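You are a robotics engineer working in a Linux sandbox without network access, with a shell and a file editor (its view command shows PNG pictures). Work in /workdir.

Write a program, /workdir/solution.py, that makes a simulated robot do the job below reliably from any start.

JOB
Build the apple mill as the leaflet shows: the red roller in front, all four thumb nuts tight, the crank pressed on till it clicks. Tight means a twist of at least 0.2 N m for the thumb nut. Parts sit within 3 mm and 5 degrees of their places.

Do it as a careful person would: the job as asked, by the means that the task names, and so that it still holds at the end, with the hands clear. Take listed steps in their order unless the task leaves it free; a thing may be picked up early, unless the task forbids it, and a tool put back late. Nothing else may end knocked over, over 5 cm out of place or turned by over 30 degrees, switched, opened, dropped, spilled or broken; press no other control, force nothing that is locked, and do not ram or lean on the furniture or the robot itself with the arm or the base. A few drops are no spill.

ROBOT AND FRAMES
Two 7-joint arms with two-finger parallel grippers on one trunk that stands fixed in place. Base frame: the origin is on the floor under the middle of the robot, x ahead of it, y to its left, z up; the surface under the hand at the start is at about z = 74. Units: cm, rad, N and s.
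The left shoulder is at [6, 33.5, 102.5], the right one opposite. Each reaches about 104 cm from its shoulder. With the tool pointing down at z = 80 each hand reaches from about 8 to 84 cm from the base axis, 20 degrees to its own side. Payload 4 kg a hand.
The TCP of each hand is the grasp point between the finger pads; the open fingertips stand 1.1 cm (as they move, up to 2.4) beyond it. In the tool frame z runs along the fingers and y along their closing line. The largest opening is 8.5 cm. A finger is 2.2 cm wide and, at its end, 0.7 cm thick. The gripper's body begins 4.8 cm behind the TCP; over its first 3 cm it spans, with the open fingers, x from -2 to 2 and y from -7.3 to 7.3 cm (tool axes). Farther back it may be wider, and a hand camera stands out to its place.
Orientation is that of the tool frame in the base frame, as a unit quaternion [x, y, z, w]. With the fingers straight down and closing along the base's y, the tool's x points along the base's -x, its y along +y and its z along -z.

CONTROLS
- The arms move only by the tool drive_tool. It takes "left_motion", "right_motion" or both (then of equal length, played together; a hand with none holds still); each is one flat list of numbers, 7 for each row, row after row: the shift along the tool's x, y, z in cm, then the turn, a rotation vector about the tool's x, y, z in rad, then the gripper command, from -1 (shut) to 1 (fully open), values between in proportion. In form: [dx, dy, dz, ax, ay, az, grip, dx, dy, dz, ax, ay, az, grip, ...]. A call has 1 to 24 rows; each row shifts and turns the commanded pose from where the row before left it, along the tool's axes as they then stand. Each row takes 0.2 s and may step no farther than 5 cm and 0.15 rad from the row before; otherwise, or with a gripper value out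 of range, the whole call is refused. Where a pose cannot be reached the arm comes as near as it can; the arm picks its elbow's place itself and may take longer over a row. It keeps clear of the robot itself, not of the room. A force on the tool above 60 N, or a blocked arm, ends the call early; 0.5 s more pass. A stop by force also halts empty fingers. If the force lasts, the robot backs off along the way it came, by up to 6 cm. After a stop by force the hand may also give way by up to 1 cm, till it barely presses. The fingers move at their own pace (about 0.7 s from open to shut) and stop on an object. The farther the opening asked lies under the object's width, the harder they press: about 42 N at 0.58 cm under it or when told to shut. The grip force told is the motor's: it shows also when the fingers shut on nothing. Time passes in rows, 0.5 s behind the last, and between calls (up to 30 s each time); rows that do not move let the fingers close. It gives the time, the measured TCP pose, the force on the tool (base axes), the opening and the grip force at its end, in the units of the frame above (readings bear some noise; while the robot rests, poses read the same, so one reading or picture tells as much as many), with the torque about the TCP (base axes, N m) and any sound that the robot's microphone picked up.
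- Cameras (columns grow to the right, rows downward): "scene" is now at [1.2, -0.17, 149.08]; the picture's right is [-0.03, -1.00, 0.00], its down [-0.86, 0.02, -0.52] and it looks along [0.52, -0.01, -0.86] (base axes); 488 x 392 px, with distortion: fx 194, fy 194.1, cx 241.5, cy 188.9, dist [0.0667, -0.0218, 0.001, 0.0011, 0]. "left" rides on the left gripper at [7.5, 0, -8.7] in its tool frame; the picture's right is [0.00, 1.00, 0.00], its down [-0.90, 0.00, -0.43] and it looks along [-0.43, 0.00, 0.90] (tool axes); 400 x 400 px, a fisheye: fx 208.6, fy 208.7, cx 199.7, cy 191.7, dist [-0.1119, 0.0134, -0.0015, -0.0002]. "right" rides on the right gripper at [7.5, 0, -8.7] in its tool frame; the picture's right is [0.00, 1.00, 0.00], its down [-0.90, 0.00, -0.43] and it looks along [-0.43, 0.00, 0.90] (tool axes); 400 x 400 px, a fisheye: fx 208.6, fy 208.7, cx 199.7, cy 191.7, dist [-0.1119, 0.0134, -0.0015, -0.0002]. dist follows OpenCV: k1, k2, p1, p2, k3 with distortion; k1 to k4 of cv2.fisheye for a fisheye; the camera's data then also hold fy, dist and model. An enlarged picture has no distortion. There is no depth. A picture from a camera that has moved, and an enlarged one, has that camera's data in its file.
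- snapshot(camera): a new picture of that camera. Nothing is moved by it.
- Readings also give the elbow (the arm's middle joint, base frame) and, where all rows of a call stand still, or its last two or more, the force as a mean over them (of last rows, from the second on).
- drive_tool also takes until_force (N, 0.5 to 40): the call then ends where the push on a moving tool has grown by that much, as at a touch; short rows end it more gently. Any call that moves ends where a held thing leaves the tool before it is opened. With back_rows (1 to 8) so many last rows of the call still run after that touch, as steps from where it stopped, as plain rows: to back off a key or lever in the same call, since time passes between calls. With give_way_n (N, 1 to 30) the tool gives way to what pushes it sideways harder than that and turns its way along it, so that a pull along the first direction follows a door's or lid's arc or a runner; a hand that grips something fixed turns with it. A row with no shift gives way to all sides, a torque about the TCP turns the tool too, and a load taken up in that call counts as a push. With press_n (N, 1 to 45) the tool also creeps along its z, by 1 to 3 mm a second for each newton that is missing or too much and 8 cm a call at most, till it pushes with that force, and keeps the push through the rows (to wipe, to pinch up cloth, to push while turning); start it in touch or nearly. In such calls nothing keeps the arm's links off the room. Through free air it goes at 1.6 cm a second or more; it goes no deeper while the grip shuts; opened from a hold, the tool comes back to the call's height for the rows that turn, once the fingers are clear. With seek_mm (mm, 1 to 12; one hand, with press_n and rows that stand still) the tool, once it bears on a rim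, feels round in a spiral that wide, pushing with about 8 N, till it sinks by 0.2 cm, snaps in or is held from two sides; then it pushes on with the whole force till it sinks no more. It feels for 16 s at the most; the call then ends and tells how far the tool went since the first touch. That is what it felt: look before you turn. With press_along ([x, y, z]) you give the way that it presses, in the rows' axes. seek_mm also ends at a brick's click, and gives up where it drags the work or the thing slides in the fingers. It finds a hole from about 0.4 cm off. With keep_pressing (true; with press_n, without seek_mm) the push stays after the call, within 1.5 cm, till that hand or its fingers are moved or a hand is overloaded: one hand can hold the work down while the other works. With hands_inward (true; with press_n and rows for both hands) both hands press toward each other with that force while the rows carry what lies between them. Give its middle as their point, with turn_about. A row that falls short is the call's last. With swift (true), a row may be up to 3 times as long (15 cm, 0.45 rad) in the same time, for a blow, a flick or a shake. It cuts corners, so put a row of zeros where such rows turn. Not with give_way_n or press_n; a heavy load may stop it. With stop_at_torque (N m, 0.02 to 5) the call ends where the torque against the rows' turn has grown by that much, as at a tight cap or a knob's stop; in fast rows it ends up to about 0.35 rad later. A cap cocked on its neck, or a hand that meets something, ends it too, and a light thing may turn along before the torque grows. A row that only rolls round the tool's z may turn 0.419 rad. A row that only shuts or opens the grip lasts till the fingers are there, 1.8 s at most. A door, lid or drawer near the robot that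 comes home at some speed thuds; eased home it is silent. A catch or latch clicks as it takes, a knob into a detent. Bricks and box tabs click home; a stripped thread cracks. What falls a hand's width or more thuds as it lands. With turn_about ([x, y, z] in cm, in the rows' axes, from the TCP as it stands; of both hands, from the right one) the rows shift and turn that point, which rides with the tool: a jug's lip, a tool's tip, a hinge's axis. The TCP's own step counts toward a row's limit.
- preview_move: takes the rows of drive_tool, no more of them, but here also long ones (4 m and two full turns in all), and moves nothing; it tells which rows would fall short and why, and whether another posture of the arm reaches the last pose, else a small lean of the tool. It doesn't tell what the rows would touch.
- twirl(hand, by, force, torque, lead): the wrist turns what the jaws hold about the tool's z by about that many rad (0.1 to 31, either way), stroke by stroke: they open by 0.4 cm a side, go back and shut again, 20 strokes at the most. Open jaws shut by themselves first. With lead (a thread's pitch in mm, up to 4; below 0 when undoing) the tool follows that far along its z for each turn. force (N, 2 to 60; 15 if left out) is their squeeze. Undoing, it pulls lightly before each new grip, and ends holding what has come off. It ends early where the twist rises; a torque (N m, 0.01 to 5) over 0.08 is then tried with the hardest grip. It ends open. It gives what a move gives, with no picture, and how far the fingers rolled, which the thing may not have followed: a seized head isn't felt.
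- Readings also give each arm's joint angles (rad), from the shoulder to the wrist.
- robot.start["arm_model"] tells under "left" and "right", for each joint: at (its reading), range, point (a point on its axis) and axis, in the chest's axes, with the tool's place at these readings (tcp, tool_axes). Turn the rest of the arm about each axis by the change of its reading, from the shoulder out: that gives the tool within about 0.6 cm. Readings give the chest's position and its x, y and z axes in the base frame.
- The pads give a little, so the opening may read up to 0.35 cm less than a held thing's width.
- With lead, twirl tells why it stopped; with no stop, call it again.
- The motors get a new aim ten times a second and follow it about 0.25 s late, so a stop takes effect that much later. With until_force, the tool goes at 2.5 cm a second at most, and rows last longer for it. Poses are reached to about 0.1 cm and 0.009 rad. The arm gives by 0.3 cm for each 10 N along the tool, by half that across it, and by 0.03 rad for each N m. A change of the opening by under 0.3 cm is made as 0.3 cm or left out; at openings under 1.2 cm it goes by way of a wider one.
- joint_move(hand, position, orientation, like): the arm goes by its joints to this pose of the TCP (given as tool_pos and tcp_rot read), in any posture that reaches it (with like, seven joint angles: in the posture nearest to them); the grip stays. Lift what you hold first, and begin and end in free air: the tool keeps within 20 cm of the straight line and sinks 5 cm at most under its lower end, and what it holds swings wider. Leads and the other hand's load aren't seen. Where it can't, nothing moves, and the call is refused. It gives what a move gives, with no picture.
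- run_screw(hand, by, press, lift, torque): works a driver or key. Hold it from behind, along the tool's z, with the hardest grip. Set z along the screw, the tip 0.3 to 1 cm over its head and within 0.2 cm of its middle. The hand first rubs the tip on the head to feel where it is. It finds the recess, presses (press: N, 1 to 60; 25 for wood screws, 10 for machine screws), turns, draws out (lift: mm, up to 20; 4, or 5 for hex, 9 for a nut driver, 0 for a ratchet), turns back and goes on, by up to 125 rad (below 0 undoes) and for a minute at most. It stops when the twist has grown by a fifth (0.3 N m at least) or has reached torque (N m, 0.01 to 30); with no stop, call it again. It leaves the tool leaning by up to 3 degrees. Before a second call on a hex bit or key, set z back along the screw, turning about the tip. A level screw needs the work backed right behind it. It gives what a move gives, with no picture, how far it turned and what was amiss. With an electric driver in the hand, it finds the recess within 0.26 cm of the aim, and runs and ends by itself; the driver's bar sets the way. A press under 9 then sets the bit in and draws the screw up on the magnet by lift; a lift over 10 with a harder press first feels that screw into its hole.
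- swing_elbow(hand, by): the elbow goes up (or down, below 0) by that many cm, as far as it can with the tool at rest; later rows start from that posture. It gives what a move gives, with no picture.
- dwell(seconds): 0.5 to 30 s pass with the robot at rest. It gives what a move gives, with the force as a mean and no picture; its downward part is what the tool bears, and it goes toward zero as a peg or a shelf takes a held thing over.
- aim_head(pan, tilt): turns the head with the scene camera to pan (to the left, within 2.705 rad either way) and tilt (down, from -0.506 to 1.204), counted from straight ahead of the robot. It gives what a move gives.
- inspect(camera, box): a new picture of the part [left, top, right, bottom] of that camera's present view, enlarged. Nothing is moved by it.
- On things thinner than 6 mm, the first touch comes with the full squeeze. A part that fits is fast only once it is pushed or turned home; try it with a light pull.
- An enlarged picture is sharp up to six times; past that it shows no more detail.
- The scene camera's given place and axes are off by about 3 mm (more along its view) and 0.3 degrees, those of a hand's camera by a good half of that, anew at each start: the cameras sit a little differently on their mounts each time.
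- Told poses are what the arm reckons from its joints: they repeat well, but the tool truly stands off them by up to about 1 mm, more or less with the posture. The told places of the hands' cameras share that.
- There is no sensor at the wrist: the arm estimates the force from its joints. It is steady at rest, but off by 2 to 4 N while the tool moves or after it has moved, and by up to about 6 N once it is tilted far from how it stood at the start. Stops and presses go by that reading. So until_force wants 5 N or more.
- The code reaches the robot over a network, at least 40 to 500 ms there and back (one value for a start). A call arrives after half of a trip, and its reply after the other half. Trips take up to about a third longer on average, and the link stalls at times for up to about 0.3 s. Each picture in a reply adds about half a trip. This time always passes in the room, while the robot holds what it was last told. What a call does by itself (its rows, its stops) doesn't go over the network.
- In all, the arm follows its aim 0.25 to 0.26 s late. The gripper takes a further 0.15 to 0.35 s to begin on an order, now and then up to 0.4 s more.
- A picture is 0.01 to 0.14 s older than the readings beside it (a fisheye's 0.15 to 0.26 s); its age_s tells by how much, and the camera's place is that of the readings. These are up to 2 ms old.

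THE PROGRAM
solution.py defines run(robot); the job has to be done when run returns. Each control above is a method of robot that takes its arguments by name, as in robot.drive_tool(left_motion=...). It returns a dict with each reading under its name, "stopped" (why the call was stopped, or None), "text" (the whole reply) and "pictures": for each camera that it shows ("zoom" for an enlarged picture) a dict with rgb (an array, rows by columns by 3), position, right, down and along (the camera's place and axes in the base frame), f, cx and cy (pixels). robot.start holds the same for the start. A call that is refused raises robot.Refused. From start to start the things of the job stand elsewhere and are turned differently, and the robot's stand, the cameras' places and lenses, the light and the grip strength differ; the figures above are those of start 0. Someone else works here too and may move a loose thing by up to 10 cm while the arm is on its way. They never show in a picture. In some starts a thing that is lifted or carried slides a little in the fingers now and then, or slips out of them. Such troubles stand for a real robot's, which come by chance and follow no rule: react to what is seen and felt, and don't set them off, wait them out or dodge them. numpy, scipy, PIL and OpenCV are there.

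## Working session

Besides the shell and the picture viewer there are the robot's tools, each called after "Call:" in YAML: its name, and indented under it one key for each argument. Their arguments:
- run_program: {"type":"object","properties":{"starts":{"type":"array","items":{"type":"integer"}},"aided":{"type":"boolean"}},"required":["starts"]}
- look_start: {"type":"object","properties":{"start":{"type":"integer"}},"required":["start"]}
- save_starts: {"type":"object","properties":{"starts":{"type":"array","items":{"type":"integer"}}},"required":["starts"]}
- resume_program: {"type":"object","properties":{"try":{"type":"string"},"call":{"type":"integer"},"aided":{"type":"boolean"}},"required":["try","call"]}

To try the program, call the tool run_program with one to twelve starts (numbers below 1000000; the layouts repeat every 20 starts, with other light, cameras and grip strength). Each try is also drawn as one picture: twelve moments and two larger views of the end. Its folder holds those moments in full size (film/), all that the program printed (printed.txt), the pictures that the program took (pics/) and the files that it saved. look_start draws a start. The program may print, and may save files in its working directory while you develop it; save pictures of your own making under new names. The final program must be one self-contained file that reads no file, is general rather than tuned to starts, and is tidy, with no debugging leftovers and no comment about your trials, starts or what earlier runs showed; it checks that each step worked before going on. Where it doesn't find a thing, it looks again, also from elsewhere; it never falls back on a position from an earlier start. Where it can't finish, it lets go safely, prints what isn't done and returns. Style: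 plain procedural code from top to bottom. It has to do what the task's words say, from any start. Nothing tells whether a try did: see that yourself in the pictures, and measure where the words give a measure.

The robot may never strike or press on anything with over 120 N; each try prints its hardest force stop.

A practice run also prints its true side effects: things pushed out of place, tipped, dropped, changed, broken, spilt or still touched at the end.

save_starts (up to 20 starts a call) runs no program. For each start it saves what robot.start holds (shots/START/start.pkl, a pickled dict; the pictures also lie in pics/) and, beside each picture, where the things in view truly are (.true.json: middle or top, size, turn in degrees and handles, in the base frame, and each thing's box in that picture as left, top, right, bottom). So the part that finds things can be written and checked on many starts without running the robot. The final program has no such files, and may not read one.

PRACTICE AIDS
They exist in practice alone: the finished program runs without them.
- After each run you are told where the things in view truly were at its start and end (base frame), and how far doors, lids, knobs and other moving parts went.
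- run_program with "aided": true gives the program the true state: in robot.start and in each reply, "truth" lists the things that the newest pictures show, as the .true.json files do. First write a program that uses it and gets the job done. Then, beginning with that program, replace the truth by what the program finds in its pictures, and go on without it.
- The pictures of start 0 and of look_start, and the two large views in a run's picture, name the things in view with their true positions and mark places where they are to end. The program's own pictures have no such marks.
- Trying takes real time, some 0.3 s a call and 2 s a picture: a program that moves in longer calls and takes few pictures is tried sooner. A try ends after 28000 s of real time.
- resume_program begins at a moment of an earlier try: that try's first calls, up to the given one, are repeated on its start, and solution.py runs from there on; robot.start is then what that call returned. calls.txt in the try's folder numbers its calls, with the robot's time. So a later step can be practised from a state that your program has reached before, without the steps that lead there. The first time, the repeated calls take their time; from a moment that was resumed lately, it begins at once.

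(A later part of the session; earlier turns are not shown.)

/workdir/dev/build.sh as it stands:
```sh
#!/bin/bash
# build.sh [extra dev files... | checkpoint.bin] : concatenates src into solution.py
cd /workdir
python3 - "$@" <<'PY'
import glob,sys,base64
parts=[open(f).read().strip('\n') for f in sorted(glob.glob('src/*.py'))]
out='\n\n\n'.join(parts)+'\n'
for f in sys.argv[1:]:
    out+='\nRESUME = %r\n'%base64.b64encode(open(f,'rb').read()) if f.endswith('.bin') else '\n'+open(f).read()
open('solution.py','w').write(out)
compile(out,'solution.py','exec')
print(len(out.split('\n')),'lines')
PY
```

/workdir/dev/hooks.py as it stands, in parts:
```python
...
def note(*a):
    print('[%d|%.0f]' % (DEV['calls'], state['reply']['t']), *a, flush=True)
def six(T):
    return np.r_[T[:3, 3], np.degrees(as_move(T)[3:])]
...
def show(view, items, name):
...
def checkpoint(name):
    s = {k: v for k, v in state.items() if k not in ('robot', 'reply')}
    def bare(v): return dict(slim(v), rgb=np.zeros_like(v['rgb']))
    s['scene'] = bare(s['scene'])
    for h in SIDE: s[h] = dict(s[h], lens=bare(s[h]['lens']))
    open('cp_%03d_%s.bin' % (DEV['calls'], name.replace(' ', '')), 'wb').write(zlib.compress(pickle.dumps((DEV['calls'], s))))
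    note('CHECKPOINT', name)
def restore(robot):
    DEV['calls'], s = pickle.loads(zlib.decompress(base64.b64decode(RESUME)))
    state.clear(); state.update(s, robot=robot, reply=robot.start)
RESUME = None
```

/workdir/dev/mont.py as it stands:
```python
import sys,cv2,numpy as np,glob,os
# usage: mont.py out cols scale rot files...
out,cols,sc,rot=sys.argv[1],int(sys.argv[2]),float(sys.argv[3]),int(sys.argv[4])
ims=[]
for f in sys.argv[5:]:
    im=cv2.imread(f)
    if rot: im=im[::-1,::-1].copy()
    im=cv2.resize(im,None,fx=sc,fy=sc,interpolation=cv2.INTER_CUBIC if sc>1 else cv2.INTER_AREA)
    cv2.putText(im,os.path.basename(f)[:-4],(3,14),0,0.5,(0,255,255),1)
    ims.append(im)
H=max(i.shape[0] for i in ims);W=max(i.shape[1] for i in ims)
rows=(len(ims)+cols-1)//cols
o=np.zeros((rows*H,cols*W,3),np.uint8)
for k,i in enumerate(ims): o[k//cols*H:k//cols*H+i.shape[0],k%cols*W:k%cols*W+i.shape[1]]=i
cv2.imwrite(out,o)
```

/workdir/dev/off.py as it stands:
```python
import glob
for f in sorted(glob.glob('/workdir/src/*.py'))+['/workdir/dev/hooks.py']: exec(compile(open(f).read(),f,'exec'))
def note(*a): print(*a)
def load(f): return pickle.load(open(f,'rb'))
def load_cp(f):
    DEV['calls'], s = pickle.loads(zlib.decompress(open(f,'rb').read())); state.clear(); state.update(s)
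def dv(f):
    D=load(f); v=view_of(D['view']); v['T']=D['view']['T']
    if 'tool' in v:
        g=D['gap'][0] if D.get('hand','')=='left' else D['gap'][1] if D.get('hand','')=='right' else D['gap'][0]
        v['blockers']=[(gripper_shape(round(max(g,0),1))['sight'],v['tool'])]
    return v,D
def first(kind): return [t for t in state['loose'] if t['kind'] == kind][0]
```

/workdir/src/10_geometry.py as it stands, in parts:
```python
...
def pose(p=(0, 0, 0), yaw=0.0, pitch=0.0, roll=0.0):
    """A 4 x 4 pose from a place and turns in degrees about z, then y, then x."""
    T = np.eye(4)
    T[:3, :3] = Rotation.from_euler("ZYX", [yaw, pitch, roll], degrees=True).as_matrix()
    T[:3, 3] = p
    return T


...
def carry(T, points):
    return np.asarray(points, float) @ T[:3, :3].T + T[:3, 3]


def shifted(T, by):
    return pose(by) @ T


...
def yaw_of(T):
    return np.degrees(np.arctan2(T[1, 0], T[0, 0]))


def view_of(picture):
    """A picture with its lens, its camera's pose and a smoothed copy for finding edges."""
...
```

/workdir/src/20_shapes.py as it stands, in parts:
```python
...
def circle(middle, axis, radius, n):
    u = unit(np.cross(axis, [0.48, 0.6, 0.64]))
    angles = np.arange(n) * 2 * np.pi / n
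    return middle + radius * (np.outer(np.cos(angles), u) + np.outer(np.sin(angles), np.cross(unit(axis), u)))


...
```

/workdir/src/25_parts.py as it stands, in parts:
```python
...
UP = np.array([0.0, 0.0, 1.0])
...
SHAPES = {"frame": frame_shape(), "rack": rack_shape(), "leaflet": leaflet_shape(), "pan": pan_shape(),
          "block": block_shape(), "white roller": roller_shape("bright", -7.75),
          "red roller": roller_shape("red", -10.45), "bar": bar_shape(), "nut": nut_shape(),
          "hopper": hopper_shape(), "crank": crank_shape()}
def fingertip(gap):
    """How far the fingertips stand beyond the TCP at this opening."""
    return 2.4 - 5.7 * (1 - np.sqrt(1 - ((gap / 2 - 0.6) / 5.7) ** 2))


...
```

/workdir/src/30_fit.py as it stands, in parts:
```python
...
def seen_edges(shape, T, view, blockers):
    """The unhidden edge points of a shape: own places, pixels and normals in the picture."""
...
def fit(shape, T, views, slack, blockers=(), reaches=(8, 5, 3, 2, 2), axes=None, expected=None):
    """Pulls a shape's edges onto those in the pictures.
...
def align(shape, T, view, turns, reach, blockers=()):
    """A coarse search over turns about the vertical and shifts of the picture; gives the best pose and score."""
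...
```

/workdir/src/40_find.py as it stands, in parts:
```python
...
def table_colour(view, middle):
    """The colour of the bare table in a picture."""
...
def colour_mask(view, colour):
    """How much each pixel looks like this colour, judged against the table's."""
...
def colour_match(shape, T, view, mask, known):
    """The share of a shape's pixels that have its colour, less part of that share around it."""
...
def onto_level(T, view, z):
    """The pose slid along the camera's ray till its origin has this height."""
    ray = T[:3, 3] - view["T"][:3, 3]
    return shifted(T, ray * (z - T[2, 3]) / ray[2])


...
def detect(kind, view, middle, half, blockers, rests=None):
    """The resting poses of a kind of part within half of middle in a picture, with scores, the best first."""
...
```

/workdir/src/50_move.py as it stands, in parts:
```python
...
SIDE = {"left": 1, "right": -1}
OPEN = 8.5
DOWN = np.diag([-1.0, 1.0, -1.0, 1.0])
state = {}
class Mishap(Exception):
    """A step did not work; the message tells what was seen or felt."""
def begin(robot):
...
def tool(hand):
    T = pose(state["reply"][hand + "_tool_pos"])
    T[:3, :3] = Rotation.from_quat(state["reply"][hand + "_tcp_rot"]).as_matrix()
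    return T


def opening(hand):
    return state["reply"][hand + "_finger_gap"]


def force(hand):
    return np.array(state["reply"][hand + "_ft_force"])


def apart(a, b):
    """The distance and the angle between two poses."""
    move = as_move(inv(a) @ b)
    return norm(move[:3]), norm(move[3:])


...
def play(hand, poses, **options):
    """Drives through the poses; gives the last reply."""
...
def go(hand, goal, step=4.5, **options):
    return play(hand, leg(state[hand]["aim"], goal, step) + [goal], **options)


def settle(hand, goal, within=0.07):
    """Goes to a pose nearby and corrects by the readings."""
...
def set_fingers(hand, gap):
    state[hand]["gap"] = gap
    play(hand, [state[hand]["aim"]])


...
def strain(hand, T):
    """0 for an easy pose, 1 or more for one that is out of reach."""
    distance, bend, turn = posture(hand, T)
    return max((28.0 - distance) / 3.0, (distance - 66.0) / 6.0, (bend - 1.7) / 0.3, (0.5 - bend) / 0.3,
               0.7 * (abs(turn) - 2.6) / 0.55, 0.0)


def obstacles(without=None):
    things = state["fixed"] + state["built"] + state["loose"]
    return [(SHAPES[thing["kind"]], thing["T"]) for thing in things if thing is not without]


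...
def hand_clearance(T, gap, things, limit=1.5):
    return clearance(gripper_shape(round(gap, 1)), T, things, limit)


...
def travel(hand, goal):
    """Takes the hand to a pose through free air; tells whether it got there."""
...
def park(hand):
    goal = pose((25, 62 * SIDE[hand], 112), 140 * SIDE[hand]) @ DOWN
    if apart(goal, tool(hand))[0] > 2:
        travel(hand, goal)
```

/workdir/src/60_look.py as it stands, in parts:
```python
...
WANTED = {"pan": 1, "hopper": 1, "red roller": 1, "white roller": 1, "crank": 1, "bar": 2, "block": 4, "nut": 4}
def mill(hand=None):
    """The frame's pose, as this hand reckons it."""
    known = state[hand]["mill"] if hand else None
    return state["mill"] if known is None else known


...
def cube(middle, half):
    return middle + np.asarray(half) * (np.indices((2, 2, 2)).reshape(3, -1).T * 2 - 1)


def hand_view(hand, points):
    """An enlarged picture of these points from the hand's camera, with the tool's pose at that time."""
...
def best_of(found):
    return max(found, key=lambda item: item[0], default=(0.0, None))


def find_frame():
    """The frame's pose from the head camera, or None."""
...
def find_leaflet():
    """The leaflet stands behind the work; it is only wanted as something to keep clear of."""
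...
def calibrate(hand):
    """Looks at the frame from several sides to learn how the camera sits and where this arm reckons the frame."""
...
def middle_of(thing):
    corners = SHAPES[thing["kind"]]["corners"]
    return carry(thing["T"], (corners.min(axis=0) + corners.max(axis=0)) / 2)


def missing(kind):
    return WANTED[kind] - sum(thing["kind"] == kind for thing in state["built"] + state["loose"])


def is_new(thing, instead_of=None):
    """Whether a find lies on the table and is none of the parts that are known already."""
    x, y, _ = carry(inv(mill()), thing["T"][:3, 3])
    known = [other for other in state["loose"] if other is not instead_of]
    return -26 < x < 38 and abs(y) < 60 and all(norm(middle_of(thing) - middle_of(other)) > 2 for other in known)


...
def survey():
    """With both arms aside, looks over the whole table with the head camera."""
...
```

```bash
cd /workdir; cat > src/70_grip.py <<'E'
# ---------------------------------------------------------------- picking up

def grip(tip, yaw, pitch, width, cost=0.0):
    """A way to hold a part: the tool's pose in the part's axes, with the fingertips at tip."""
    return dict(T=pose(tip, yaw, pitch) @ DOWN @ pose(-fingertip(width) * UP), width=width, cost=cost)


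def grips_for(thing):
    kind = thing["kind"]
    if kind == "pan":
        return [grip((-9.3, 0, 2.6), yaw, sense * lean, 2.2, lean / 100)
                for yaw, sense in ((0, -1), (180, 1)) for lean in (15, 25)]
    if kind == "block":
        return [grip((0, 0, 1.55 + abs(pitch) / 60), yaw, pitch, width, abs(pitch) / 30 + (width > 2))
                for yaw, width in ((0, 1.6), (180, 1.6), (90, 2.4), (270, 2.4)) for pitch in (0, 15, -15)]
    if "roller" in kind:
        return [grip((0, 0, -1.0), yaw, pitch, 4.5, abs(pitch) / 30) for yaw in (90, 270) for pitch in (0, 15, -15)]
    if kind == "bar":
        return [grip((0, 0, 0.95), yaw, 0, 0.8) for yaw in (90, 270)]
    if kind == "nut":
        return [grip((0, 0, 0.55), yaw, 0, 2.65) for yaw in range(0, 360, 30)]
    if kind == "hopper":
        return [grip((0, 0, 7.6), yaw, pitch, 1.4, abs(pitch) / 30) for yaw in (90, 270) for pitch in (0, 15, -15)]


def backed_off(T, by):
    return T @ pose(-by * UP)


def choose_grip(thing, grips, goals):
    """The best hand, grip, opening and goal for taking a part to one of the goals, or None."""
    around, options = obstacles(thing), []
    for way in grips:
        pick = thing["T"] @ way["T"]
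        reach = {hand: max(strain(hand, backed_off(pick, by)) for by in (0, 8)) for hand in SIDE}
        if min(reach.values()) >= 1:
            continue
        rooms = [(min(hand_clearance(backed_off(pick, by), gap, around, 1.0) for gap in (way["width"], wide) for by in (0, 3, 7))
                  + 0.1 * (wide - way["width"]), wide) for wide in way["width"] + np.array([2.4, 1.6, 1.0])]
        room, wide = max(rooms)
        for goal in goals if room > 0.25 else []:
            put = mill() @ goal @ way["T"]
            room_there = min(hand_clearance(put, gap, around, 0.6) for gap in (way["width"], way["width"] + 0.9))
            for hand in SIDE:
                effort = max(reach[hand], strain(hand, put), strain(hand, backed_off(put, 6)))
                if effort < 1 and room_there > 0.05:
                    cost = way["cost"] + 4 * effort ** 2 - 2 * room - 2 * room_there + 0.4 * apart(pick, put)[1] / np.pi
                    cost += 0.5 * (hand != state["busy"]) - 0.01 * SIDE[hand] * (pick[1, 3] + put[1, 3])
                    options.append((-cost, dict(way, hand=hand, wide=wide, goal=goal)))
    return best_of(options)[1]


def take_over(hand):
    """Makes room for this hand by parking the other."""
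    for other in SIDE:
        if other != hand:
            park(other)
    state["busy"] = hand


def look_again(hand, thing):
    """Finds a part anew in the hand's picture, at or near where it was; tells whether it is there."""
    kind, others = thing["kind"], obstacles(thing)
    shape, was = SHAPES[kind], thing["T"]
    for half in (2.0, 12.0):
        view = hand_view(hand, cube(middle_of(thing), np.array([half, half, 0]) + shape["size"] / 2))
        view["table"] = state[hand]["table"]
        if thing.get("racked") and half < 5:
            T, _ = align(shape, was, view, (-1, 0, 1), 12, others)
            T, score, _ = fit(shape, onto_level(T, view, mill(hand)[2, 3] + 3.1), [view], (0.3, 0.3, 0.02, 1e-3, 1e-3, 0.02), others)
            found = [(score, T)]
        else:
            found = detect(kind, view, np.r_[was[:2, 3], mill(hand)[2, 3]], (half, half), others)
        score, T = best_of([(score, T) for score, T in found if is_new(dict(kind=kind, T=T), thing)])
        note("look", kind, half, np.array([f[0] for f in found[:4]]), None if T is None else six(T) - six(was))
        show(view, [(shape, was if T is None else T)], "look " + kind)
        if score > 0.35:
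            thing["T"] = nearest_twin(kind, T, was)
            return True
    return False


def twins(kind, T):
    """The poses that look the same as this one."""
    period = SHAPES[kind]["period"] or 90
    return [T @ pose(yaw=turn) for turn in range(0, 360, period)]


def nearest_twin(kind, T, like):
    if SHAPES[kind]["period"] == 0:
        return T @ pose(yaw=yaw_of(inv(T) @ like))
    return min(twins(kind, T), key=lambda twin: apart(twin, like)[1])


def forget(thing):
    state["loose"] = [other for other in state["loose"] if other is not thing]


def pick_up(thing, goals):
    """Goes to a part, looks, grips and lifts it."""
    kind = thing["kind"]
    for _ in range(4):
        plan = choose_grip(thing, grips_for(thing), goals)
        if plan is None:
            raise Mishap("there is no way to grip the " + kind)
        hand, was = plan["hand"], thing["T"]
        arm = state[hand]
        note("plan", kind, hand, six(plan["T"]), plan["wide"])
        take_over(hand)
        above = backed_off(was @ plan["T"], 8)
        arm["gap"] = OPEN if hand_clearance(above, OPEN, obstacles()) > 1.4 else plan["wide"]
        if not travel(hand, above):
            raise Mishap("the hand did not get to the " + kind)
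        if not look_again(hand, thing):
            forget(thing)
            raise Mishap("the " + kind + " is not where it was")
        distance, angle = apart(was, thing["T"])
        if distance < 1.0 and angle < 0.2:
            break
    pick = thing["T"] @ plan["T"]
    set_fingers(hand, plan["wide"])
    settle(hand, backed_off(pick, 3.0), 0.1)
    if go(hand, pick, 0.5, until_force=8.0)["stopped"]:
        raise Mishap("the fingers met something on the way to the " + kind)
    set_fingers(hand, 0.0)
    note("gripped", opening(hand), plan["width"], six(inv(pick) @ tool(hand)), np.array(state["reply"][hand + "_joint angles"]))
    if abs(opening(hand) - plan["width"]) > 0.3:
        set_fingers(hand, plan["wide"])
        raise Mishap("the fingers did not close on the " + kind + " as meant")
    taken = inv(tool(hand)) @ thing["T"]
    taken[1, 3] = inv(plan["T"])[1, 3]
    arm["held"] = dict(plan, kind=kind, T=taken, taken=taken)
    forget(thing)
    go(hand, shifted(pick, 4.0 * UP), 1.0)
E
cat > src/80_place.py <<'E'
# ---------------------------------------------------------------- putting in

def see_held(hand, goal):
    """One picture of the held part and the frame: renews both poses."""
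    arm = state[hand]
    held, frame = arm["held"], SHAPES["frame"]
    shape = SHAPES[held["kind"]]
    points = np.vstack([carry(T, shape["corners"]) for T in (tool(hand) @ held["T"], goal)] + [cube(goal[:3, 3], (4.5, 4.5, 1))])
    view = hand_view(hand, points)
    T, built = view["tool"] @ held["T"], [(s, at) for s, at in obstacles() if s is not frame]
    part, edges, n = fit(shape, T, [view], (0.15, 0.05, 0.03, 0.01, 0.03, 0.02), obstacles(), (14, 8, 5, 3, 2, 2),
                         view["tool"], view["tool"] @ held["taken"])
    held["T"] = inv(view["tool"]) @ part
    seen, frame_edges, m = fit(frame, mill(hand), [view], (0.08, 0.08, 0.03, 0.001, 0.001, 0.002), built + [(shape, part)],
                               axes=pose(goal[:3, 3]))
    note("held", round(edges, 2), n, six(held["T"] @ inv(held["taken"])), "frame", round(frame_edges, 2), m, carry(seen @ inv(mill(hand)), goal[:3, 3]) - goal[:3, 3], round(yaw_of(seen) - yaw_of(mill(hand)), 2))
    show(view, [(shape, part), (frame, seen)], "held " + held["kind"])
    arm["seen"] = seen


def tool_for(hand, place):
    """The tool's pose that has the held part at this pose in the frame's axes."""
    return state[hand]["seen"] @ place @ inv(state[hand]["held"]["T"])


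def part_at(hand):
    """The held part's pose in the frame's axes."""
    return inv(state[hand]["seen"]) @ tool(hand) @ state[hand]["held"]["T"]


def line_up(hand, place):
    """Brings the held part to a pose in free air, by pictures."""
    state[hand]["seen"] = mill(hand)
    if not travel(hand, tool_for(hand, place)):
        raise Mishap("the hand did not get to the mill")
    for _ in range(2):
        see_held(hand, mill(hand) @ place)
        distance, angle = apart(part_at(hand), place)
        note("off", six(inv(place) @ part_at(hand)))
        settle(hand, tool_for(hand, place))
        if distance < 0.15 and angle < 0.015:
            break


def short_of(hand, place, way):
    return (place - part_at(hand))[:3, 3] @ way


def press(hand, way, newtons, **options):
    """Pushes along a direction of the frame's axes."""
    along = tool(hand)[:3, :3].T @ mill(hand)[:3, :3] @ way
    play(hand, [state[hand]["aim"]] * 2, press_n=newtons, press_along=[float(v) for v in along], **options)


def feel_home(hand, place, way):
    """Moves the held part along a direction into its place, feeling for the way in if it meets a rim."""
    go(hand, tool_for(hand, shifted(place, 0.4 * way)), 0.2, until_force=7.0)
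    note("down", six(inv(place) @ part_at(hand)), force(hand))
    if short_of(hand, place, way) > 0.25:
        press(hand, way, 10.0, seek_mm=3.0)
        note("seek", six(inv(place) @ part_at(hand)), force(hand))
    if short_of(hand, place, way) > 0.25:
        raise Mishap("the " + state[hand]["held"]["kind"] + " did not go home")


def let_go(hand, place):
    arm = state[hand]
    held, arm["held"] = arm["held"], None
    state["built"].append(dict(kind=held["kind"], T=mill(hand) @ place))
    set_fingers(hand, held["width"] + 0.9)
    go(hand, backed_off(arm["aim"], 7), 1.5)


def check_place(hand):
    thing = state["built"][-1]
    shape = SHAPES[thing["kind"]]
    view = hand_view(hand, cube(middle_of(thing), shape["size"] / 2 + 3))
    T, edges, n = fit(shape, thing["T"], [view], (0.1, 0.1, 0.3, 0.03, 0.03, 0.03), obstacles(thing))
    note("placed", thing["kind"], round(edges, 2), n, six(inv(thing["T"]) @ T))
    show(view, [(shape, T)] + obstacles(thing), "placed " + thing["kind"])


def slide_in_pan(hand, place):
    line_up(hand, shifted(place, (-4, 0, 11.5)))
    if go(hand, tool_for(hand, shifted(place, (-4, 0, 0.35))), 1.0, until_force=8.0)["stopped"]:
        raise Mishap("the pan met something between the walls")
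    go(hand, tool_for(hand, shifted(place, (0.6, 0, 0.25))), 0.3, until_force=6.0)
    note("slid", six(inv(place) @ part_at(hand)), force(hand))
    if short_of(hand, place, np.array([1, 0, 0])) > 0.25:
        raise Mishap("the pan did not reach its stop")
    go(hand, shifted(state[hand]["aim"], -1.0 * UP), 0.15, until_force=6.0)


def put_in(hand):
    held = state[hand]["held"]
    kind, place = held["kind"], held["goal"]
    if kind == "pan":
        slide_in_pan(hand, place)
    else:
        line_up(hand, shifted(place, HOVER[kind] * UP))
        feel_home(hand, place, -UP)
    let_go(hand, place)
    check_place(hand)
E
cat > src/90_job.py <<'E'
# ---------------------------------------------------------------- the job

HOVER = {"block": 1.8, "white roller": 1.8, "red roller": 1.8, "bar": 2.5, "nut": 1.8, "hopper": 1.8}
STEPS = ([("pan", (0.1, 0, 0.8))]
         + [("block", (x, y, 9.7)) for x in (2.6, -2.6) for y in (6.4, -6.4)]
         + [("white roller", (2.6, 0, 11.6)), ("red roller", (-2.6, 0, 11.6))]
         + [("bar", (0, y, 12.3)) for y in (6.4, -6.4)]
         + [("nut", (x, y, 13.1)) for x, y in ((6.2, 6.4), (-6.2, -6.4), (-6.2, 6.4), (6.2, -6.4))]
         + [("hopper", (0, 0, 13.1)), ("crank", (-2.6, -8.5, 11.6))])


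def goals_for(kind, at):
    """The poses in the frame's axes that will do for a part."""
    if kind == "red roller":
        return [pose(at, pitch=pitch) for pitch in (-45, 45)]
    return twins(kind, pose(at))


def prepare():
    """Finds the frame and the parts, and learns how the hands' cameras sit."""
    for hand in SIDE:
        park(hand)
    state["mill"] = find_frame()
    state["fixed"].append(dict(kind="frame", T=state["mill"]))
    state["fixed"].append(dict(kind="leaflet", T=find_leaflet()))
    survey()
    for hand in ("right", "left"):
        take_over(hand)
        calibrate(hand)
    note("frame", six(mill("left")), six(mill("right")), {k: missing(k) for k in WANTED if missing(k)})


def recover():
    hand = state["busy"]
    arm = state[hand]
    if arm["held"]:
        go(hand, shifted(arm["aim"], 3 * UP), 1.0)
    else:
        go(hand, backed_off(arm["aim"], 6), 1.5)
    if state["lost"] or any(missing(kind) > 0 for kind in WANTED) and not arm["held"]:
        state["lost"] = None
        survey()


def install(kind, at):
    for _ in range(6):
        try:
            if not state[state["busy"]]["held"]:
                things = [thing for thing in state["loose"] if thing["kind"] == kind]
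                if not things:
                    raise Mishap("no " + kind + " is in sight")
                pick_up(things[0], goals_for(kind, at))
            put_in(state["busy"])
            return True
        except Mishap as mishap:
            note("MISHAP", mishap)
            recover()
    return False
E
cat > dev/r2.py <<'E'
def run(robot):
    if RESUME: restore(robot)
    else: begin(robot); prepare(); checkpoint('ready')
    for kind, at in STEPS[len(state['built']):9]:
        if not install(kind, at): note('GAVE UP', kind); return
        checkpoint(kind)
E
dev/build.sh dev/hooks.py dev/r2.py
```

```text
1328 lines
```

Call:
run_program:
  starts: [1,7]

```text
start 1: the program ran to its end; ended at 157 s after 94 calls; force stops 0; side effects: none; picture: runs/014_start1/film.png
truly, at the start (base frame, cm): pulp pan middle [41.1, 37.7, 76.5], turned -156.0 degrees; bearing block middle [47.2, 4.4, 75.3], turned 123.0 degrees; bearing block middle [26.1, -4.1, 75.3], turned -102.0 degrees; bearing block middle [32.6, -15.7, 75.3], turned 112.0 degrees; bearing block middle [27.6, 17.9, 75.3], turned 65.0 degrees; drive roller middle [39.1, 14.2, 77.1], turned -180.0 degrees; idle roller middle [46.9, 15.5, 77.1], turned 0.0 degrees; clamp bar middle [60.7, -13.5, 75.0], turned -158.0 degrees; clamp bar middle [45.6, -24.7, 75.0], turned -87.0 degrees; apple hopper middle [56.4, -41.2, 78.8], turned -2.0 degrees; thumb nut middle [40.7, -30.4, 74.8], turned -79.0 degrees; thumb nut middle [26.4, -27.3, 74.8], turned -60.0 degrees; thumb nut middle [31.1, -20.8, 74.8], turned -56.0 degrees; thumb nut middle [33.2, -30.8, 74.8], turned 119.0 degrees; mill crank middle [40.0, -43.8, 75.1], turned -53.0 degrees; mill leaflet middle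 [65.3, 17.9, 87.3], turned -91.0 degrees
truly, at the end (base frame, cm): pulp pan middle [41.8, -7.2, 77.3], turned -91.0 degrees; bearing block middle [47.2, 4.4, 75.3], turned 123.0 degrees; bearing block middle [46.6, -0.6, 85.0], turned -90.0 degrees; bearing block middle [32.6, -15.7, 75.3], turned 112.0 degrees; bearing block middle [27.6, 17.9, 75.3], turned 65.0 degrees; drive roller middle [39.1, 14.2, 77.1], turned -180.0 degrees; idle roller middle [46.9, 15.5, 77.1], turned 0.0 degrees; clamp bar middle [60.7, -13.5, 75.0], turned -158.0 degrees; clamp bar middle [45.6, -24.7, 75.0], turned -87.0 degrees; apple hopper middle [56.4, -41.2, 78.8], turned -2.0 degrees; thumb nut middle [40.7, -30.4, 74.8], turned -79.0 degrees; thumb nut middle [26.4, -27.3, 74.8], turned -60.0 degrees; thumb nut middle [31.1, -20.8, 74.8], turned -56.0 degrees; thumb nut middle [33.2, -30.8, 74.8], turned 119.0 degrees; mill crank middle [40.0, -43.8, 75.1], turned -53.0 degrees
[46|76] frame [43.97 -7.02 73.88  0.    0.04  0.11] [43.97 -7.02 73.88  0.    0.04  0.11] {}
[46|76] CHECKPOINT ready
[46|76] plan pan left [-10.3    0.     4.76   0.   155.     0.  ] 4.6
[49|82] look pan 2.0 [0.63] [-0.22  0.23 -0.01 -0.   -0.01  0.69]
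[53|88] gripped 2.21 2.2 [-0.04  0.06  0.03  0.19 -0.11 -0.04] [-0.51  0.65  0.32  2.17 -0.94  0.78 -0.38]
[58|101] held 0.59 112 [-0.08  0.02 -0.   -0.18 -0.46 -0.17] frame 0.61 195 [0.06 0.01 0.02] -0.0
[58|101] off [ 0.12 -0.01  0.16  0.1  -0.68  0.  ]
[60|102] held 0.57 100 [-0.08  0.01 -0.   -0.08 -1.79 -0.67] frame 0.63 191 [ 0.05 -0.    0.01] -0.0
[60|102] off [ 0.16  0.03  0.28 -0.33 -1.54  0.39]
[63|112]     drive_tool | stopped in row 16 (left hand): TOUCH
[63|112] slid [-0.21 -0.14  0.3  -0.34  0.21 -0.08] [-1.1 -1.3 -1.6]
[64|114]     drive_tool | stopped in row 6 (left hand): TOUCH
[67|117] placed pan 0.55 160 [-0.   -0.03  0.06  0.06  0.25  0.92]
[67|117] CHECKPOINT pan
[67|117] plan block left [  0.     0.     3.95   0.   180.     0.  ] 4.0
[69|121] look block 2.0 [0.8  0.67 0.5  0.14] [ 0.06 -0.07 -0.   -0.   -0.    0.17]
[76|130] gripped 1.61 1.6 [ 0.01  0.01  0.03  0.26  0.32 -0.26] [ 0.54  0.85 -0.81  1.91  0.87  0.78  1.48]
[79|134] held 0.83 238 [ 0.01 -0.01  0.    0.27 -0.8  -0.84] frame 0.86 147 [0.08 0.   0.01] 0.0
[79|134] off [-0.04  0.01 -0.11 -0.46 -0.57  0.92]
[83|138] held 0.84 239 [ 0.01 -0.01  0.01  0.22 -0.99 -0.63] frame 0.83 145 [ 0.07 -0.02  0.01] -0.0
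[83|138] off [ 0.03  0.01  0.05  0.15 -0.43 -0.08]
[85|142]     drive_tool | stopped in row 12 (left hand): TOUCH
[85|142] down [ 0.02  0.01  0.02  0.15  0.02 -0.08] [1.7 0.1 1.1]
[88|145] placed block 0.95 212 [ 0.04  0.01  0.02 -0.    0.11  0.11]
[88|145] CHECKPOINT block
[88|145] MISHAP there is no way to grip the block
[89|147] MISHAP there is no way to grip the block
[90|149] MISHAP there is no way to grip the block
[91|152] MISHAP there is no way to grip the block
[92|154] MISHAP there is no way to grip the block
[93|156]     drive_tool | left hand out of reach, approached as far as the arm can: row 1 (row 1: joint 6 at its end (1 is at the shoulder); short by 0.9 cm and 0.0 rad)
[93|156] MISHAP there is no way to grip the block
[94|157]     drive_tool | left hand out of reach, approached as far as the arm can: row 2 (row 2: joint 6 at its end (1 is at the shoulder); short by 1.1 cm and 0.035 rad)
[94|157] GAVE UP block

start 7: the program ran to its end; ended at 266 s after 154 calls; force stops 0; side effects: none; picture: runs/014_start7/film.png
truly, at the start (base frame, cm): pulp pan middle [53.6, 37.0, 76.5], turned 146.0 degrees; bearing block middle [58.9, 14.1, 75.3], turned -162.0 degrees; bearing block middle [28.6, 7.8, 75.3], turned 127.0 degrees; bearing block middle [35.9, -1.4, 75.3], turned -107.0 degrees; bearing block middle [36.4, -11.8, 75.3], turned -155.0 degrees; drive roller middle [44.1, 14.2, 77.1], turned -180.0 degrees; idle roller middle [51.9, 15.5, 77.1], turned 0.0 degrees; clamp bar middle [59.8, -15.3, 75.0], turned -15.0 degrees; clamp bar middle [62.0, -28.0, 75.0], turned -104.0 degrees; apple hopper middle [56.2, -45.4, 78.8], turned -115.0 degrees; thumb nut middle [28.7, -20.9, 74.8], turned -106.0 degrees; thumb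 nut middle [39.7, -35.3, 74.8], turned -60.0 degrees; thumb nut middle [44.1, -22.5, 74.8], turned 34.0 degrees; thumb nut middle [33.1, -29.8, 74.8], turned -75.0 degrees; mill crank middle [27.7, -34.6, 77.0], turned -92.0 degrees; mill leaflet middle [75.1, 17.8, 87.3], turned -94.0 degrees
truly, at the end (base frame, cm): pulp pan middle [53.6, 37.0, 76.5], turned 146.0 degrees; bearing block middle [58.9, 14.1, 75.3], turned -162.0 degrees; bearing block middle [28.6, 7.8, 75.3], turned 127.0 degrees; bearing block middle [35.9, -1.4, 75.3], turned -107.0 degrees; bearing block middle [36.4, -11.8, 75.3], turned -155.0 degrees; drive roller middle [44.1, 14.2, 77.1], turned -180.0 degrees; idle roller middle [51.9, 15.5, 77.1], turned 0.0 degrees; clamp bar middle [59.8, -15.3, 75.0], turned -15.0 degrees; clamp bar middle [62.0, -28.0, 75.0], turned -104.0 degrees; apple hopper middle [56.2, -45.4, 78.8], turned -115.0 degrees; thumb nut middle [28.7, -20.9, 74.8], turned -106.0 degrees; thumb nut middle [39.7, -35.3, 74.8], turned -60.0 degrees; thumb nut middle [44.1, -22.5, 74.8], turned 34.0 degrees; thumb nut middle [33.1, -29.8, 74.8], turned -75.0 degrees; mill crank middle [27.7, -34.6, 77.0], turned -92.0 degrees
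168] plan pan left [ -9.92   0.     4.9    0.   165.     0.  ] 4.6
[99|175] look pan 2.0 [0.83] [  -0.19   -2.08   -0.     -0.01    0.01 -163.52]
[99|175] plan pan left [ -9.92   0.     4.9    0.   165.     0.  ] 4.6
[102|182] look pan 2.0 [0.18] [  0.64   0.38   0.     0.01  -0.01 153.82]
[103|182] look pan 12.0 [0.35] [ -0.11   1.83   0.     0.01  -0.01 163.67]
[103|182] MISHAP the pan is not where it was
[111|188] plan pan left [ -9.92   0.     4.9    0.   165.     0.  ] 4.6
[114|203] look pan 2.0 [0.18] [ -0.17   1.02  -0.01   0.    -0.   161.54]
[115|203] look pan 12.0 [0.37] [ -0.     1.8   -0.01   0.01  -0.   163.37]
[115|203] plan pan left [ -9.92   0.     4.9    0.   165.     0.  ] 4.6
[118|210] look pan 2.0 [0.85] [   0.09   -1.81   -0.     -0.01    0.01 -163.42]
[118|210] plan pan left [ -9.92   0.     4.9    0.   165.     0.  ] 4.6
[121|217] look pan 2.0 [0.18] [  0.7    0.22   0.     0.01  -0.01 153.05]
[122|217] look pan 12.0 [0.38] [ -0.24   1.81   0.     0.01  -0.01 163.29]
[122|217] plan pan left [ -9.92   0.     4.9    0.   165.     0.  ] 4.6
[125|224] look pan 2.0 [0.85] [   0.23   -1.8    -0.     -0.01    0.01 -163.28]
[127|230]     drive_tool | left hand out of reach, approached as far as the arm can: row 13 (row 13: joint 6, 7 at its end (1 is at the shoulder); short by 1.0 cm and 0.122 rad)
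[128|231]     drive_tool | left hand out of reach, approached as far as the arm can: row 1 (row 1: joint 6, 7 at its end (1 is at the shoulder); short by 1.0 cm and 0.14 rad)
[129|231]     drive_tool | left hand out of reach, approached as far as the arm can: row 1 (row 1: joint 6, 7 at its end (1 is at the shoulder); short by 1.0 cm and 0.14 rad)
[130|232]     drive_tool | left hand out of reach, approached as far as the arm can: row 1 (row 1: joint 6, 7 at its end (1 is at the shoulder); short by 1.0 cm and 0.14 rad)
[131|233]     drive_tool | left hand out of reach, approached as far as the arm can: row 1 (row 1: joint 6, 7 at its end (1 is at the shoulder); short by 0.5 cm and 0.07 rad)
[132|235] gripped 0.0 2.2 [ -9.18  -1.98  -2.75  -9.58  10.23 -70.41] [-0.72  1.66 -2.06  1.74  1.56  2.02  3.06]
[133|236] MISHAP the fingers did not close on the pan as meant
[142|245] plan pan left [ -9.92   0.     4.9    0.   165.     0.  ] 4.6
[145|260] look pan 2.0 [0.19] [ -0.17   0.98  -0.01   0.     0.   160.4 ]
[146|260] look pan 12.0 [0.26] [  2.79   4.21  -0.01   0.01  -0.   162.14]
[146|260] MISHAP the pan is not where it was
[154|266] GAVE UP pan
```

```bash
cd /workdir; for s in 1 7; do grep -v -e CHECKP -e TOUCH -e ' plan ' runs/014_start$s/printed.txt | cut -c1-150 | tail -n +1 | head -75; done
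```

```text
[46|76] frame [43.97 -7.02 73.88  0.    0.04  0.11] [43.97 -7.02 73.88  0.    0.04  0.11] {}
[49|82] look pan 2.0 [0.63] [-0.22  0.23 -0.01 -0.   -0.01  0.69]
[53|88] gripped 2.21 2.2 [-0.04  0.06  0.03  0.19 -0.11 -0.04] [-0.51  0.65  0.32  2.17 -0.94  0.78 -0.38]
[58|101] held 0.59 112 [-0.08  0.02 -0.   -0.18 -0.46 -0.17] frame 0.61 195 [0.06 0.01 0.02] -0.0
[58|101] off [ 0.12 -0.01  0.16  0.1  -0.68  0.  ]
[60|102] held 0.57 100 [-0.08  0.01 -0.   -0.08 -1.79 -0.67] frame 0.63 191 [ 0.05 -0.    0.01] -0.0
[60|102] off [ 0.16  0.03  0.28 -0.33 -1.54  0.39]
[63|112] slid [-0.21 -0.14  0.3  -0.34  0.21 -0.08] [-1.1 -1.3 -1.6]
[67|117] placed pan 0.55 160 [-0.   -0.03  0.06  0.06  0.25  0.92]
[69|121] look block 2.0 [0.8  0.67 0.5  0.14] [ 0.06 -0.07 -0.   -0.   -0.    0.17]
[76|130] gripped 1.61 1.6 [ 0.01  0.01  0.03  0.26  0.32 -0.26] [ 0.54  0.85 -0.81  1.91  0.87  0.78  1.48]
[79|134] held 0.83 238 [ 0.01 -0.01  0.    0.27 -0.8  -0.84] frame 0.86 147 [0.08 0.   0.01] 0.0
[79|134] off [-0.04  0.01 -0.11 -0.46 -0.57  0.92]
[83|138] held 0.84 239 [ 0.01 -0.01  0.01  0.22 -0.99 -0.63] frame 0.83 145 [ 0.07 -0.02  0.01] -0.0
[83|138] off [ 0.03  0.01  0.05  0.15 -0.43 -0.08]
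[85|142] down [ 0.02  0.01  0.02  0.15  0.02 -0.08] [1.7 0.1 1.1]
[88|145] placed block 0.95 212 [ 0.04  0.01  0.02 -0.    0.11  0.11]
[88|145] MISHAP there is no way to grip the block
[89|147] MISHAP there is no way to grip the block
[90|149] MISHAP there is no way to grip the block
[91|152] MISHAP there is no way to grip the block
[92|154] MISHAP there is no way to grip the block
[93|156]     drive_tool | left hand out of reach, approached as far as the arm can: row 1 (row 1: joint 6 at its end (1 is at the shoulder); short by 
[93|156] MISHAP there is no way to grip the block
[94|157]     drive_tool | left hand out of reach, approached as far as the arm can: row 2 (row 2: joint 6 at its end (1 is at the shoulder); short by 
[94|157] GAVE UP block
[44|74] frame [48.96 -7.02 73.84 -0.    0.07 -0.03] [48.91 -7.04 73.99  0.01  0.05 -0.09] {'crank': 1}
[46|78] look pan 2.0 [0.21] [ -0.21   0.98  -0.01   0.01  -0.   160.87]
[47|78] look pan 12.0 [0.41] [  0.03   1.71  -0.01   0.    -0.   163.5 ]
[50|86] look pan 2.0 [0.85] [   0.04   -1.72   -0.     -0.01    0.01 -163.65]
[54|94] look pan 2.0 [0.22] [ -0.5    1.18   0.     0.01  -0.01 162.21]
[55|94] look pan 12.0 [0.32] [  0.33   2.26   0.     0.01  -0.01 162.93]
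[55|94] MISHAP the pan is not where it was
[66|115] look pan 2.0 [0.18] [ -0.27   1.01  -0.01   0.01   0.   160.72]
[67|115] look pan 12.0 [0.32] [  0.52   2.3   -0.01   0.    -0.   163.75]
[67|115] MISHAP the pan is not where it was
[77|134] look pan 2.0 [0.2] [ -0.18   0.99  -0.01   0.     0.   160.95]
[78|134] look pan 12.0 [0.37] [ -0.03   1.91  -0.01   0.01  -0.   162.91]
[81|142] look pan 2.0 [0.85] [   0.07   -1.94   -0.     -0.01    0.01 -162.98]
[84|149] look pan 2.0 [0.16] [  0.8    0.37   0.     0.01  -0.01 153.7 ]
[85|149] look pan 12.0 [0.33] [  0.13   2.07   0.     0.01  -0.01 163.63]
[85|149] MISHAP the pan is not where it was
[95|168] look pan 2.0 [0.19] [ -0.33   1.1   -0.01   0.01   0.   160.75]
[96|168] look pan 12.0 [0.38] [  0.25   2.08  -0.01   0.     0.   163.43]
[99|175] look pan 2.0 [0.83] [  -0.19   -2.08   -0.     -0.01    0.01 -163.52]
[102|182] look pan 2.0 [0.18] [  0.64   0.38   0.     0.01  -0.01 153.82]
[103|182] look pan 12.0 [0.35] [ -0.11   1.83   0.     0.01  -0.01 163.67]
[103|182] MISHAP the pan is not where it was
[114|203] look pan 2.0 [0.18] [ -0.17   1.02  -0.01   0.    -0.   161.54]
[115|203] look pan 12.0 [0.37] [ -0.     1.8   -0.01   0.01  -0.   163.37]
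[118|210] look pan 2.0 [0.85] [   0.09   -1.81   -0.     -0.01    0.01 -163.42]
[121|217] look pan 2.0 [0.18] [  0.7    0.22   0.     0.01  -0.01 153.05]
[122|217] look pan 12.0 [0.38] [ -0.24   1.81   0.     0.01  -0.01 163.29]
[125|224] look pan 2.0 [0.85] [   0.23   -1.8    -0.     -0.01    0.01 -163.28]
[127|230]     drive_tool | left hand out of reach, approached as far as the arm can: row 13 (row 13: joint 6, 7 at its end (1 is at the shoulder); sho
[128|231]     drive_tool | left hand out of reach, approached as far as the arm can: row 1 (row 1: joint 6, 7 at its end (1 is at the shoulder); short
[129|231]     drive_tool | left hand out of reach, approached as far as the arm can: row 1 (row 1: joint 6, 7 at its end (1 is at the shoulder); short
[130|232]     drive_tool | left hand out of reach, approached as far as the arm can: row 1 (row 1: joint 6, 7 at its end (1 is at the shoulder); short
[131|233]     drive_tool | left hand out of reach, approached as far as the arm can: row 1 (row 1: joint 6, 7 at its end (1 is at the shoulder); short
[132|235] gripped 0.0 2.2 [ -9.18  -1.98  -2.75  -9.58  10.23 -70.41] [-0.72  1.66 -2.06  1.74  1.56  2.02  3.06]
[133|236] MISHAP the fingers did not close on the pan as meant
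[145|260] look pan 2.0 [0.19] [ -0.17   0.98  -0.01   0.     0.   160.4 ]
[146|260] look pan 12.0 [0.26] [  2.79   4.21  -0.01   0.01  -0.   162.14]
[146|260] MISHAP the pan is not where it was
[154|266] GAVE UP pan
```

```bash
cd /workdir; ls runs/014_start7/pics/*zoom.png | head -9 | tr '\n' ' '; python3 dev/mont.py pics/a.png 3 0.9 0 runs/014_start7/046_lookpan.jpg runs/014_start7/pics/00{4,5}_scene.png runs/014_start7/pics/008_zoom.png 2>/dev/null || python3 dev/mont.py pics/a.png 3 0.9 0 runs/014_start7/046_lookpan.jpg $(ls runs/014_start7/pics/00[1-9]_scene.png) runs/014_start7/pics/008_zoom.png
```

```text
runs/014_start7/pics/006_zoom.png runs/014_start7/pics/007_zoom.png runs/014_start7/pics/008_zoom.png runs/014_start7/pics/009_zoom.png runs/014_start7/pics/010_zoom.png runs/014_start7/pics/011_zoom.png runs/014_start7/pics/012_zoom.png runs/014_start7/pics/013_zoom.png runs/014_start7/pics/014_zoom.png 
```

View /workdir/pics/a.png

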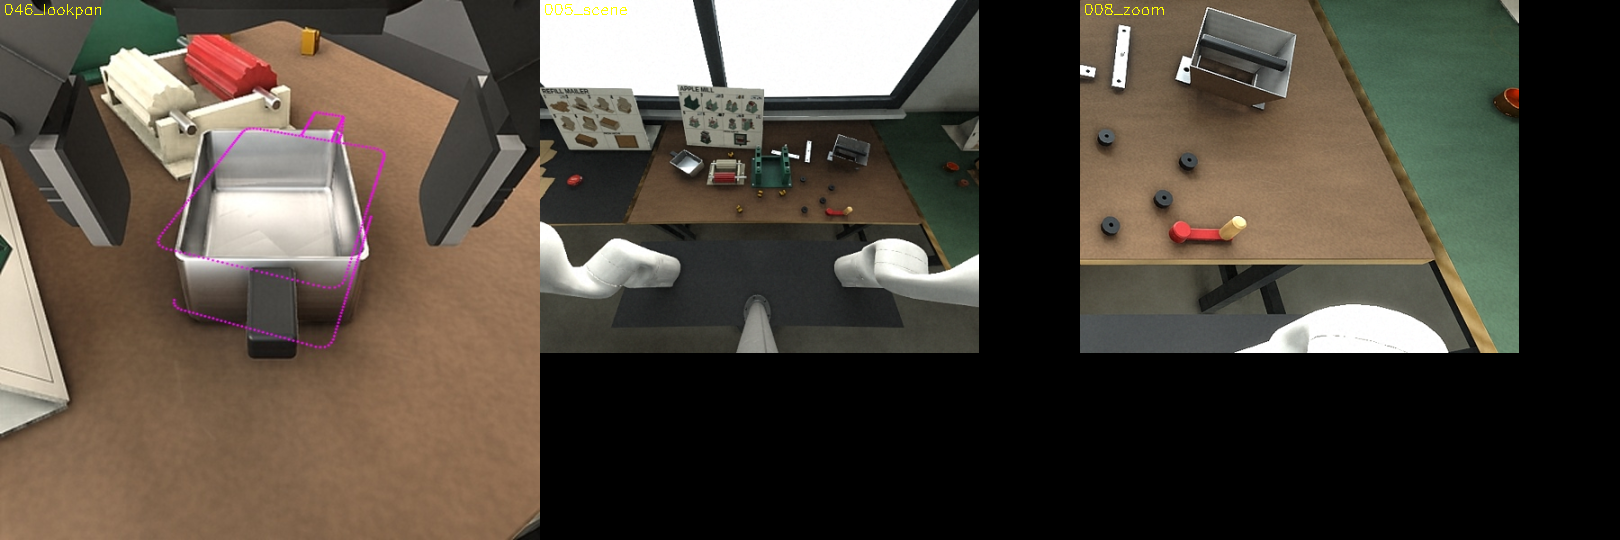

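```bash
cd /workdir; cat runs/014_start7/pics/008_zoom.json | head -c 600; cat >> dev/off.py <<'E'
import json
def pic(f):
    d=json.load(open(f[:-4]+'.json')); d['rgb']=cv2.imread(f)[...,::-1].copy(); return view_of(d)
def draw(view,items,sc=1.5):
    im=cv2.resize(view['rgb'][...,::-1],None,fx=sc,fy=sc,interpolation=cv2.INTER_CUBIC)
    for k,(sh,T) in enumerate(items):
        _,px,_=seen_edges(sh,T,view,[it for it in items if it[1] is not T])
        for u,v in (px+.5)*sc-.5: cv2.circle(im,(int(u*8),int(v*8)),6,[(255,0,255),(255,255,0)][k>0],-1,cv2.LINE_AA,3)
    return im[::-1,::-1].copy() if 'tool' in view else im
E
cat > dev/t5.py <<'E'
exec(open('/workdir/dev/off.py').read())
load_cp(glob.glob('/workdir/runs/014_start7/cp_*ready.bin')[0])
v=pic('/workdir/runs/014_start7/pics/008_zoom.png'); v['T']=shifted(v['T'],state['scene shift']); v['table']=table_colour(v,mill()[:3,3])
f=detect('crank',v,carry(mill(),(-11,-40,0)),(20,26),obstacles())
for sc,T in f: print(round(sc,2),six(T))
sh=SHAPES['crank']; m=colour_mask(v,'red')
T=f[0][1]; print(fit(sh,T,[v],(1,1,.01,.001,.001,.3))[1:],colour_match(sh,T,v,m,m*0))
cv2.imwrite('/workdir/pics/a.png',np.hstack([draw(v,[(sh,T)],3)[500:,:800],cv2.resize((np.dstack([m]*3)*255).astype(np.uint8),None,fx=3,fy=3)[500:,:800]]))
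E
python3 dev/t5.py
```

```text
{"position": [1.36, -0.01, 149.25], "right": [-0.0014, -1.0, 0.0], "down": [-0.8419, 0.0012, -0.5397], "along": [0.5397, -0.0007, -0.8419], "f": 566.2, "cx": -119.3, "cy": 122.5, "age_s": 0.02}0.34 [ 26.97 -31.31  73.86 -71.54  65.65 -65.65]
0.28 [ 27.43 -37.95  73.86 -71.43 -65.83  65.83]
0.22 [  26.55  -31.17   75.16 -115.67  135.      2.93]
0.22 [ 28.74 -31.4   75.16   2.25   2.29 -88.87]
0.18 [ 28.25 -36.94  75.16 115.22 135.38  -2.92]
0.1 [ 25.73 -36.51  75.16  -2.3    2.26  90.96]
(0.84071946144104, 512) 0.630315
```

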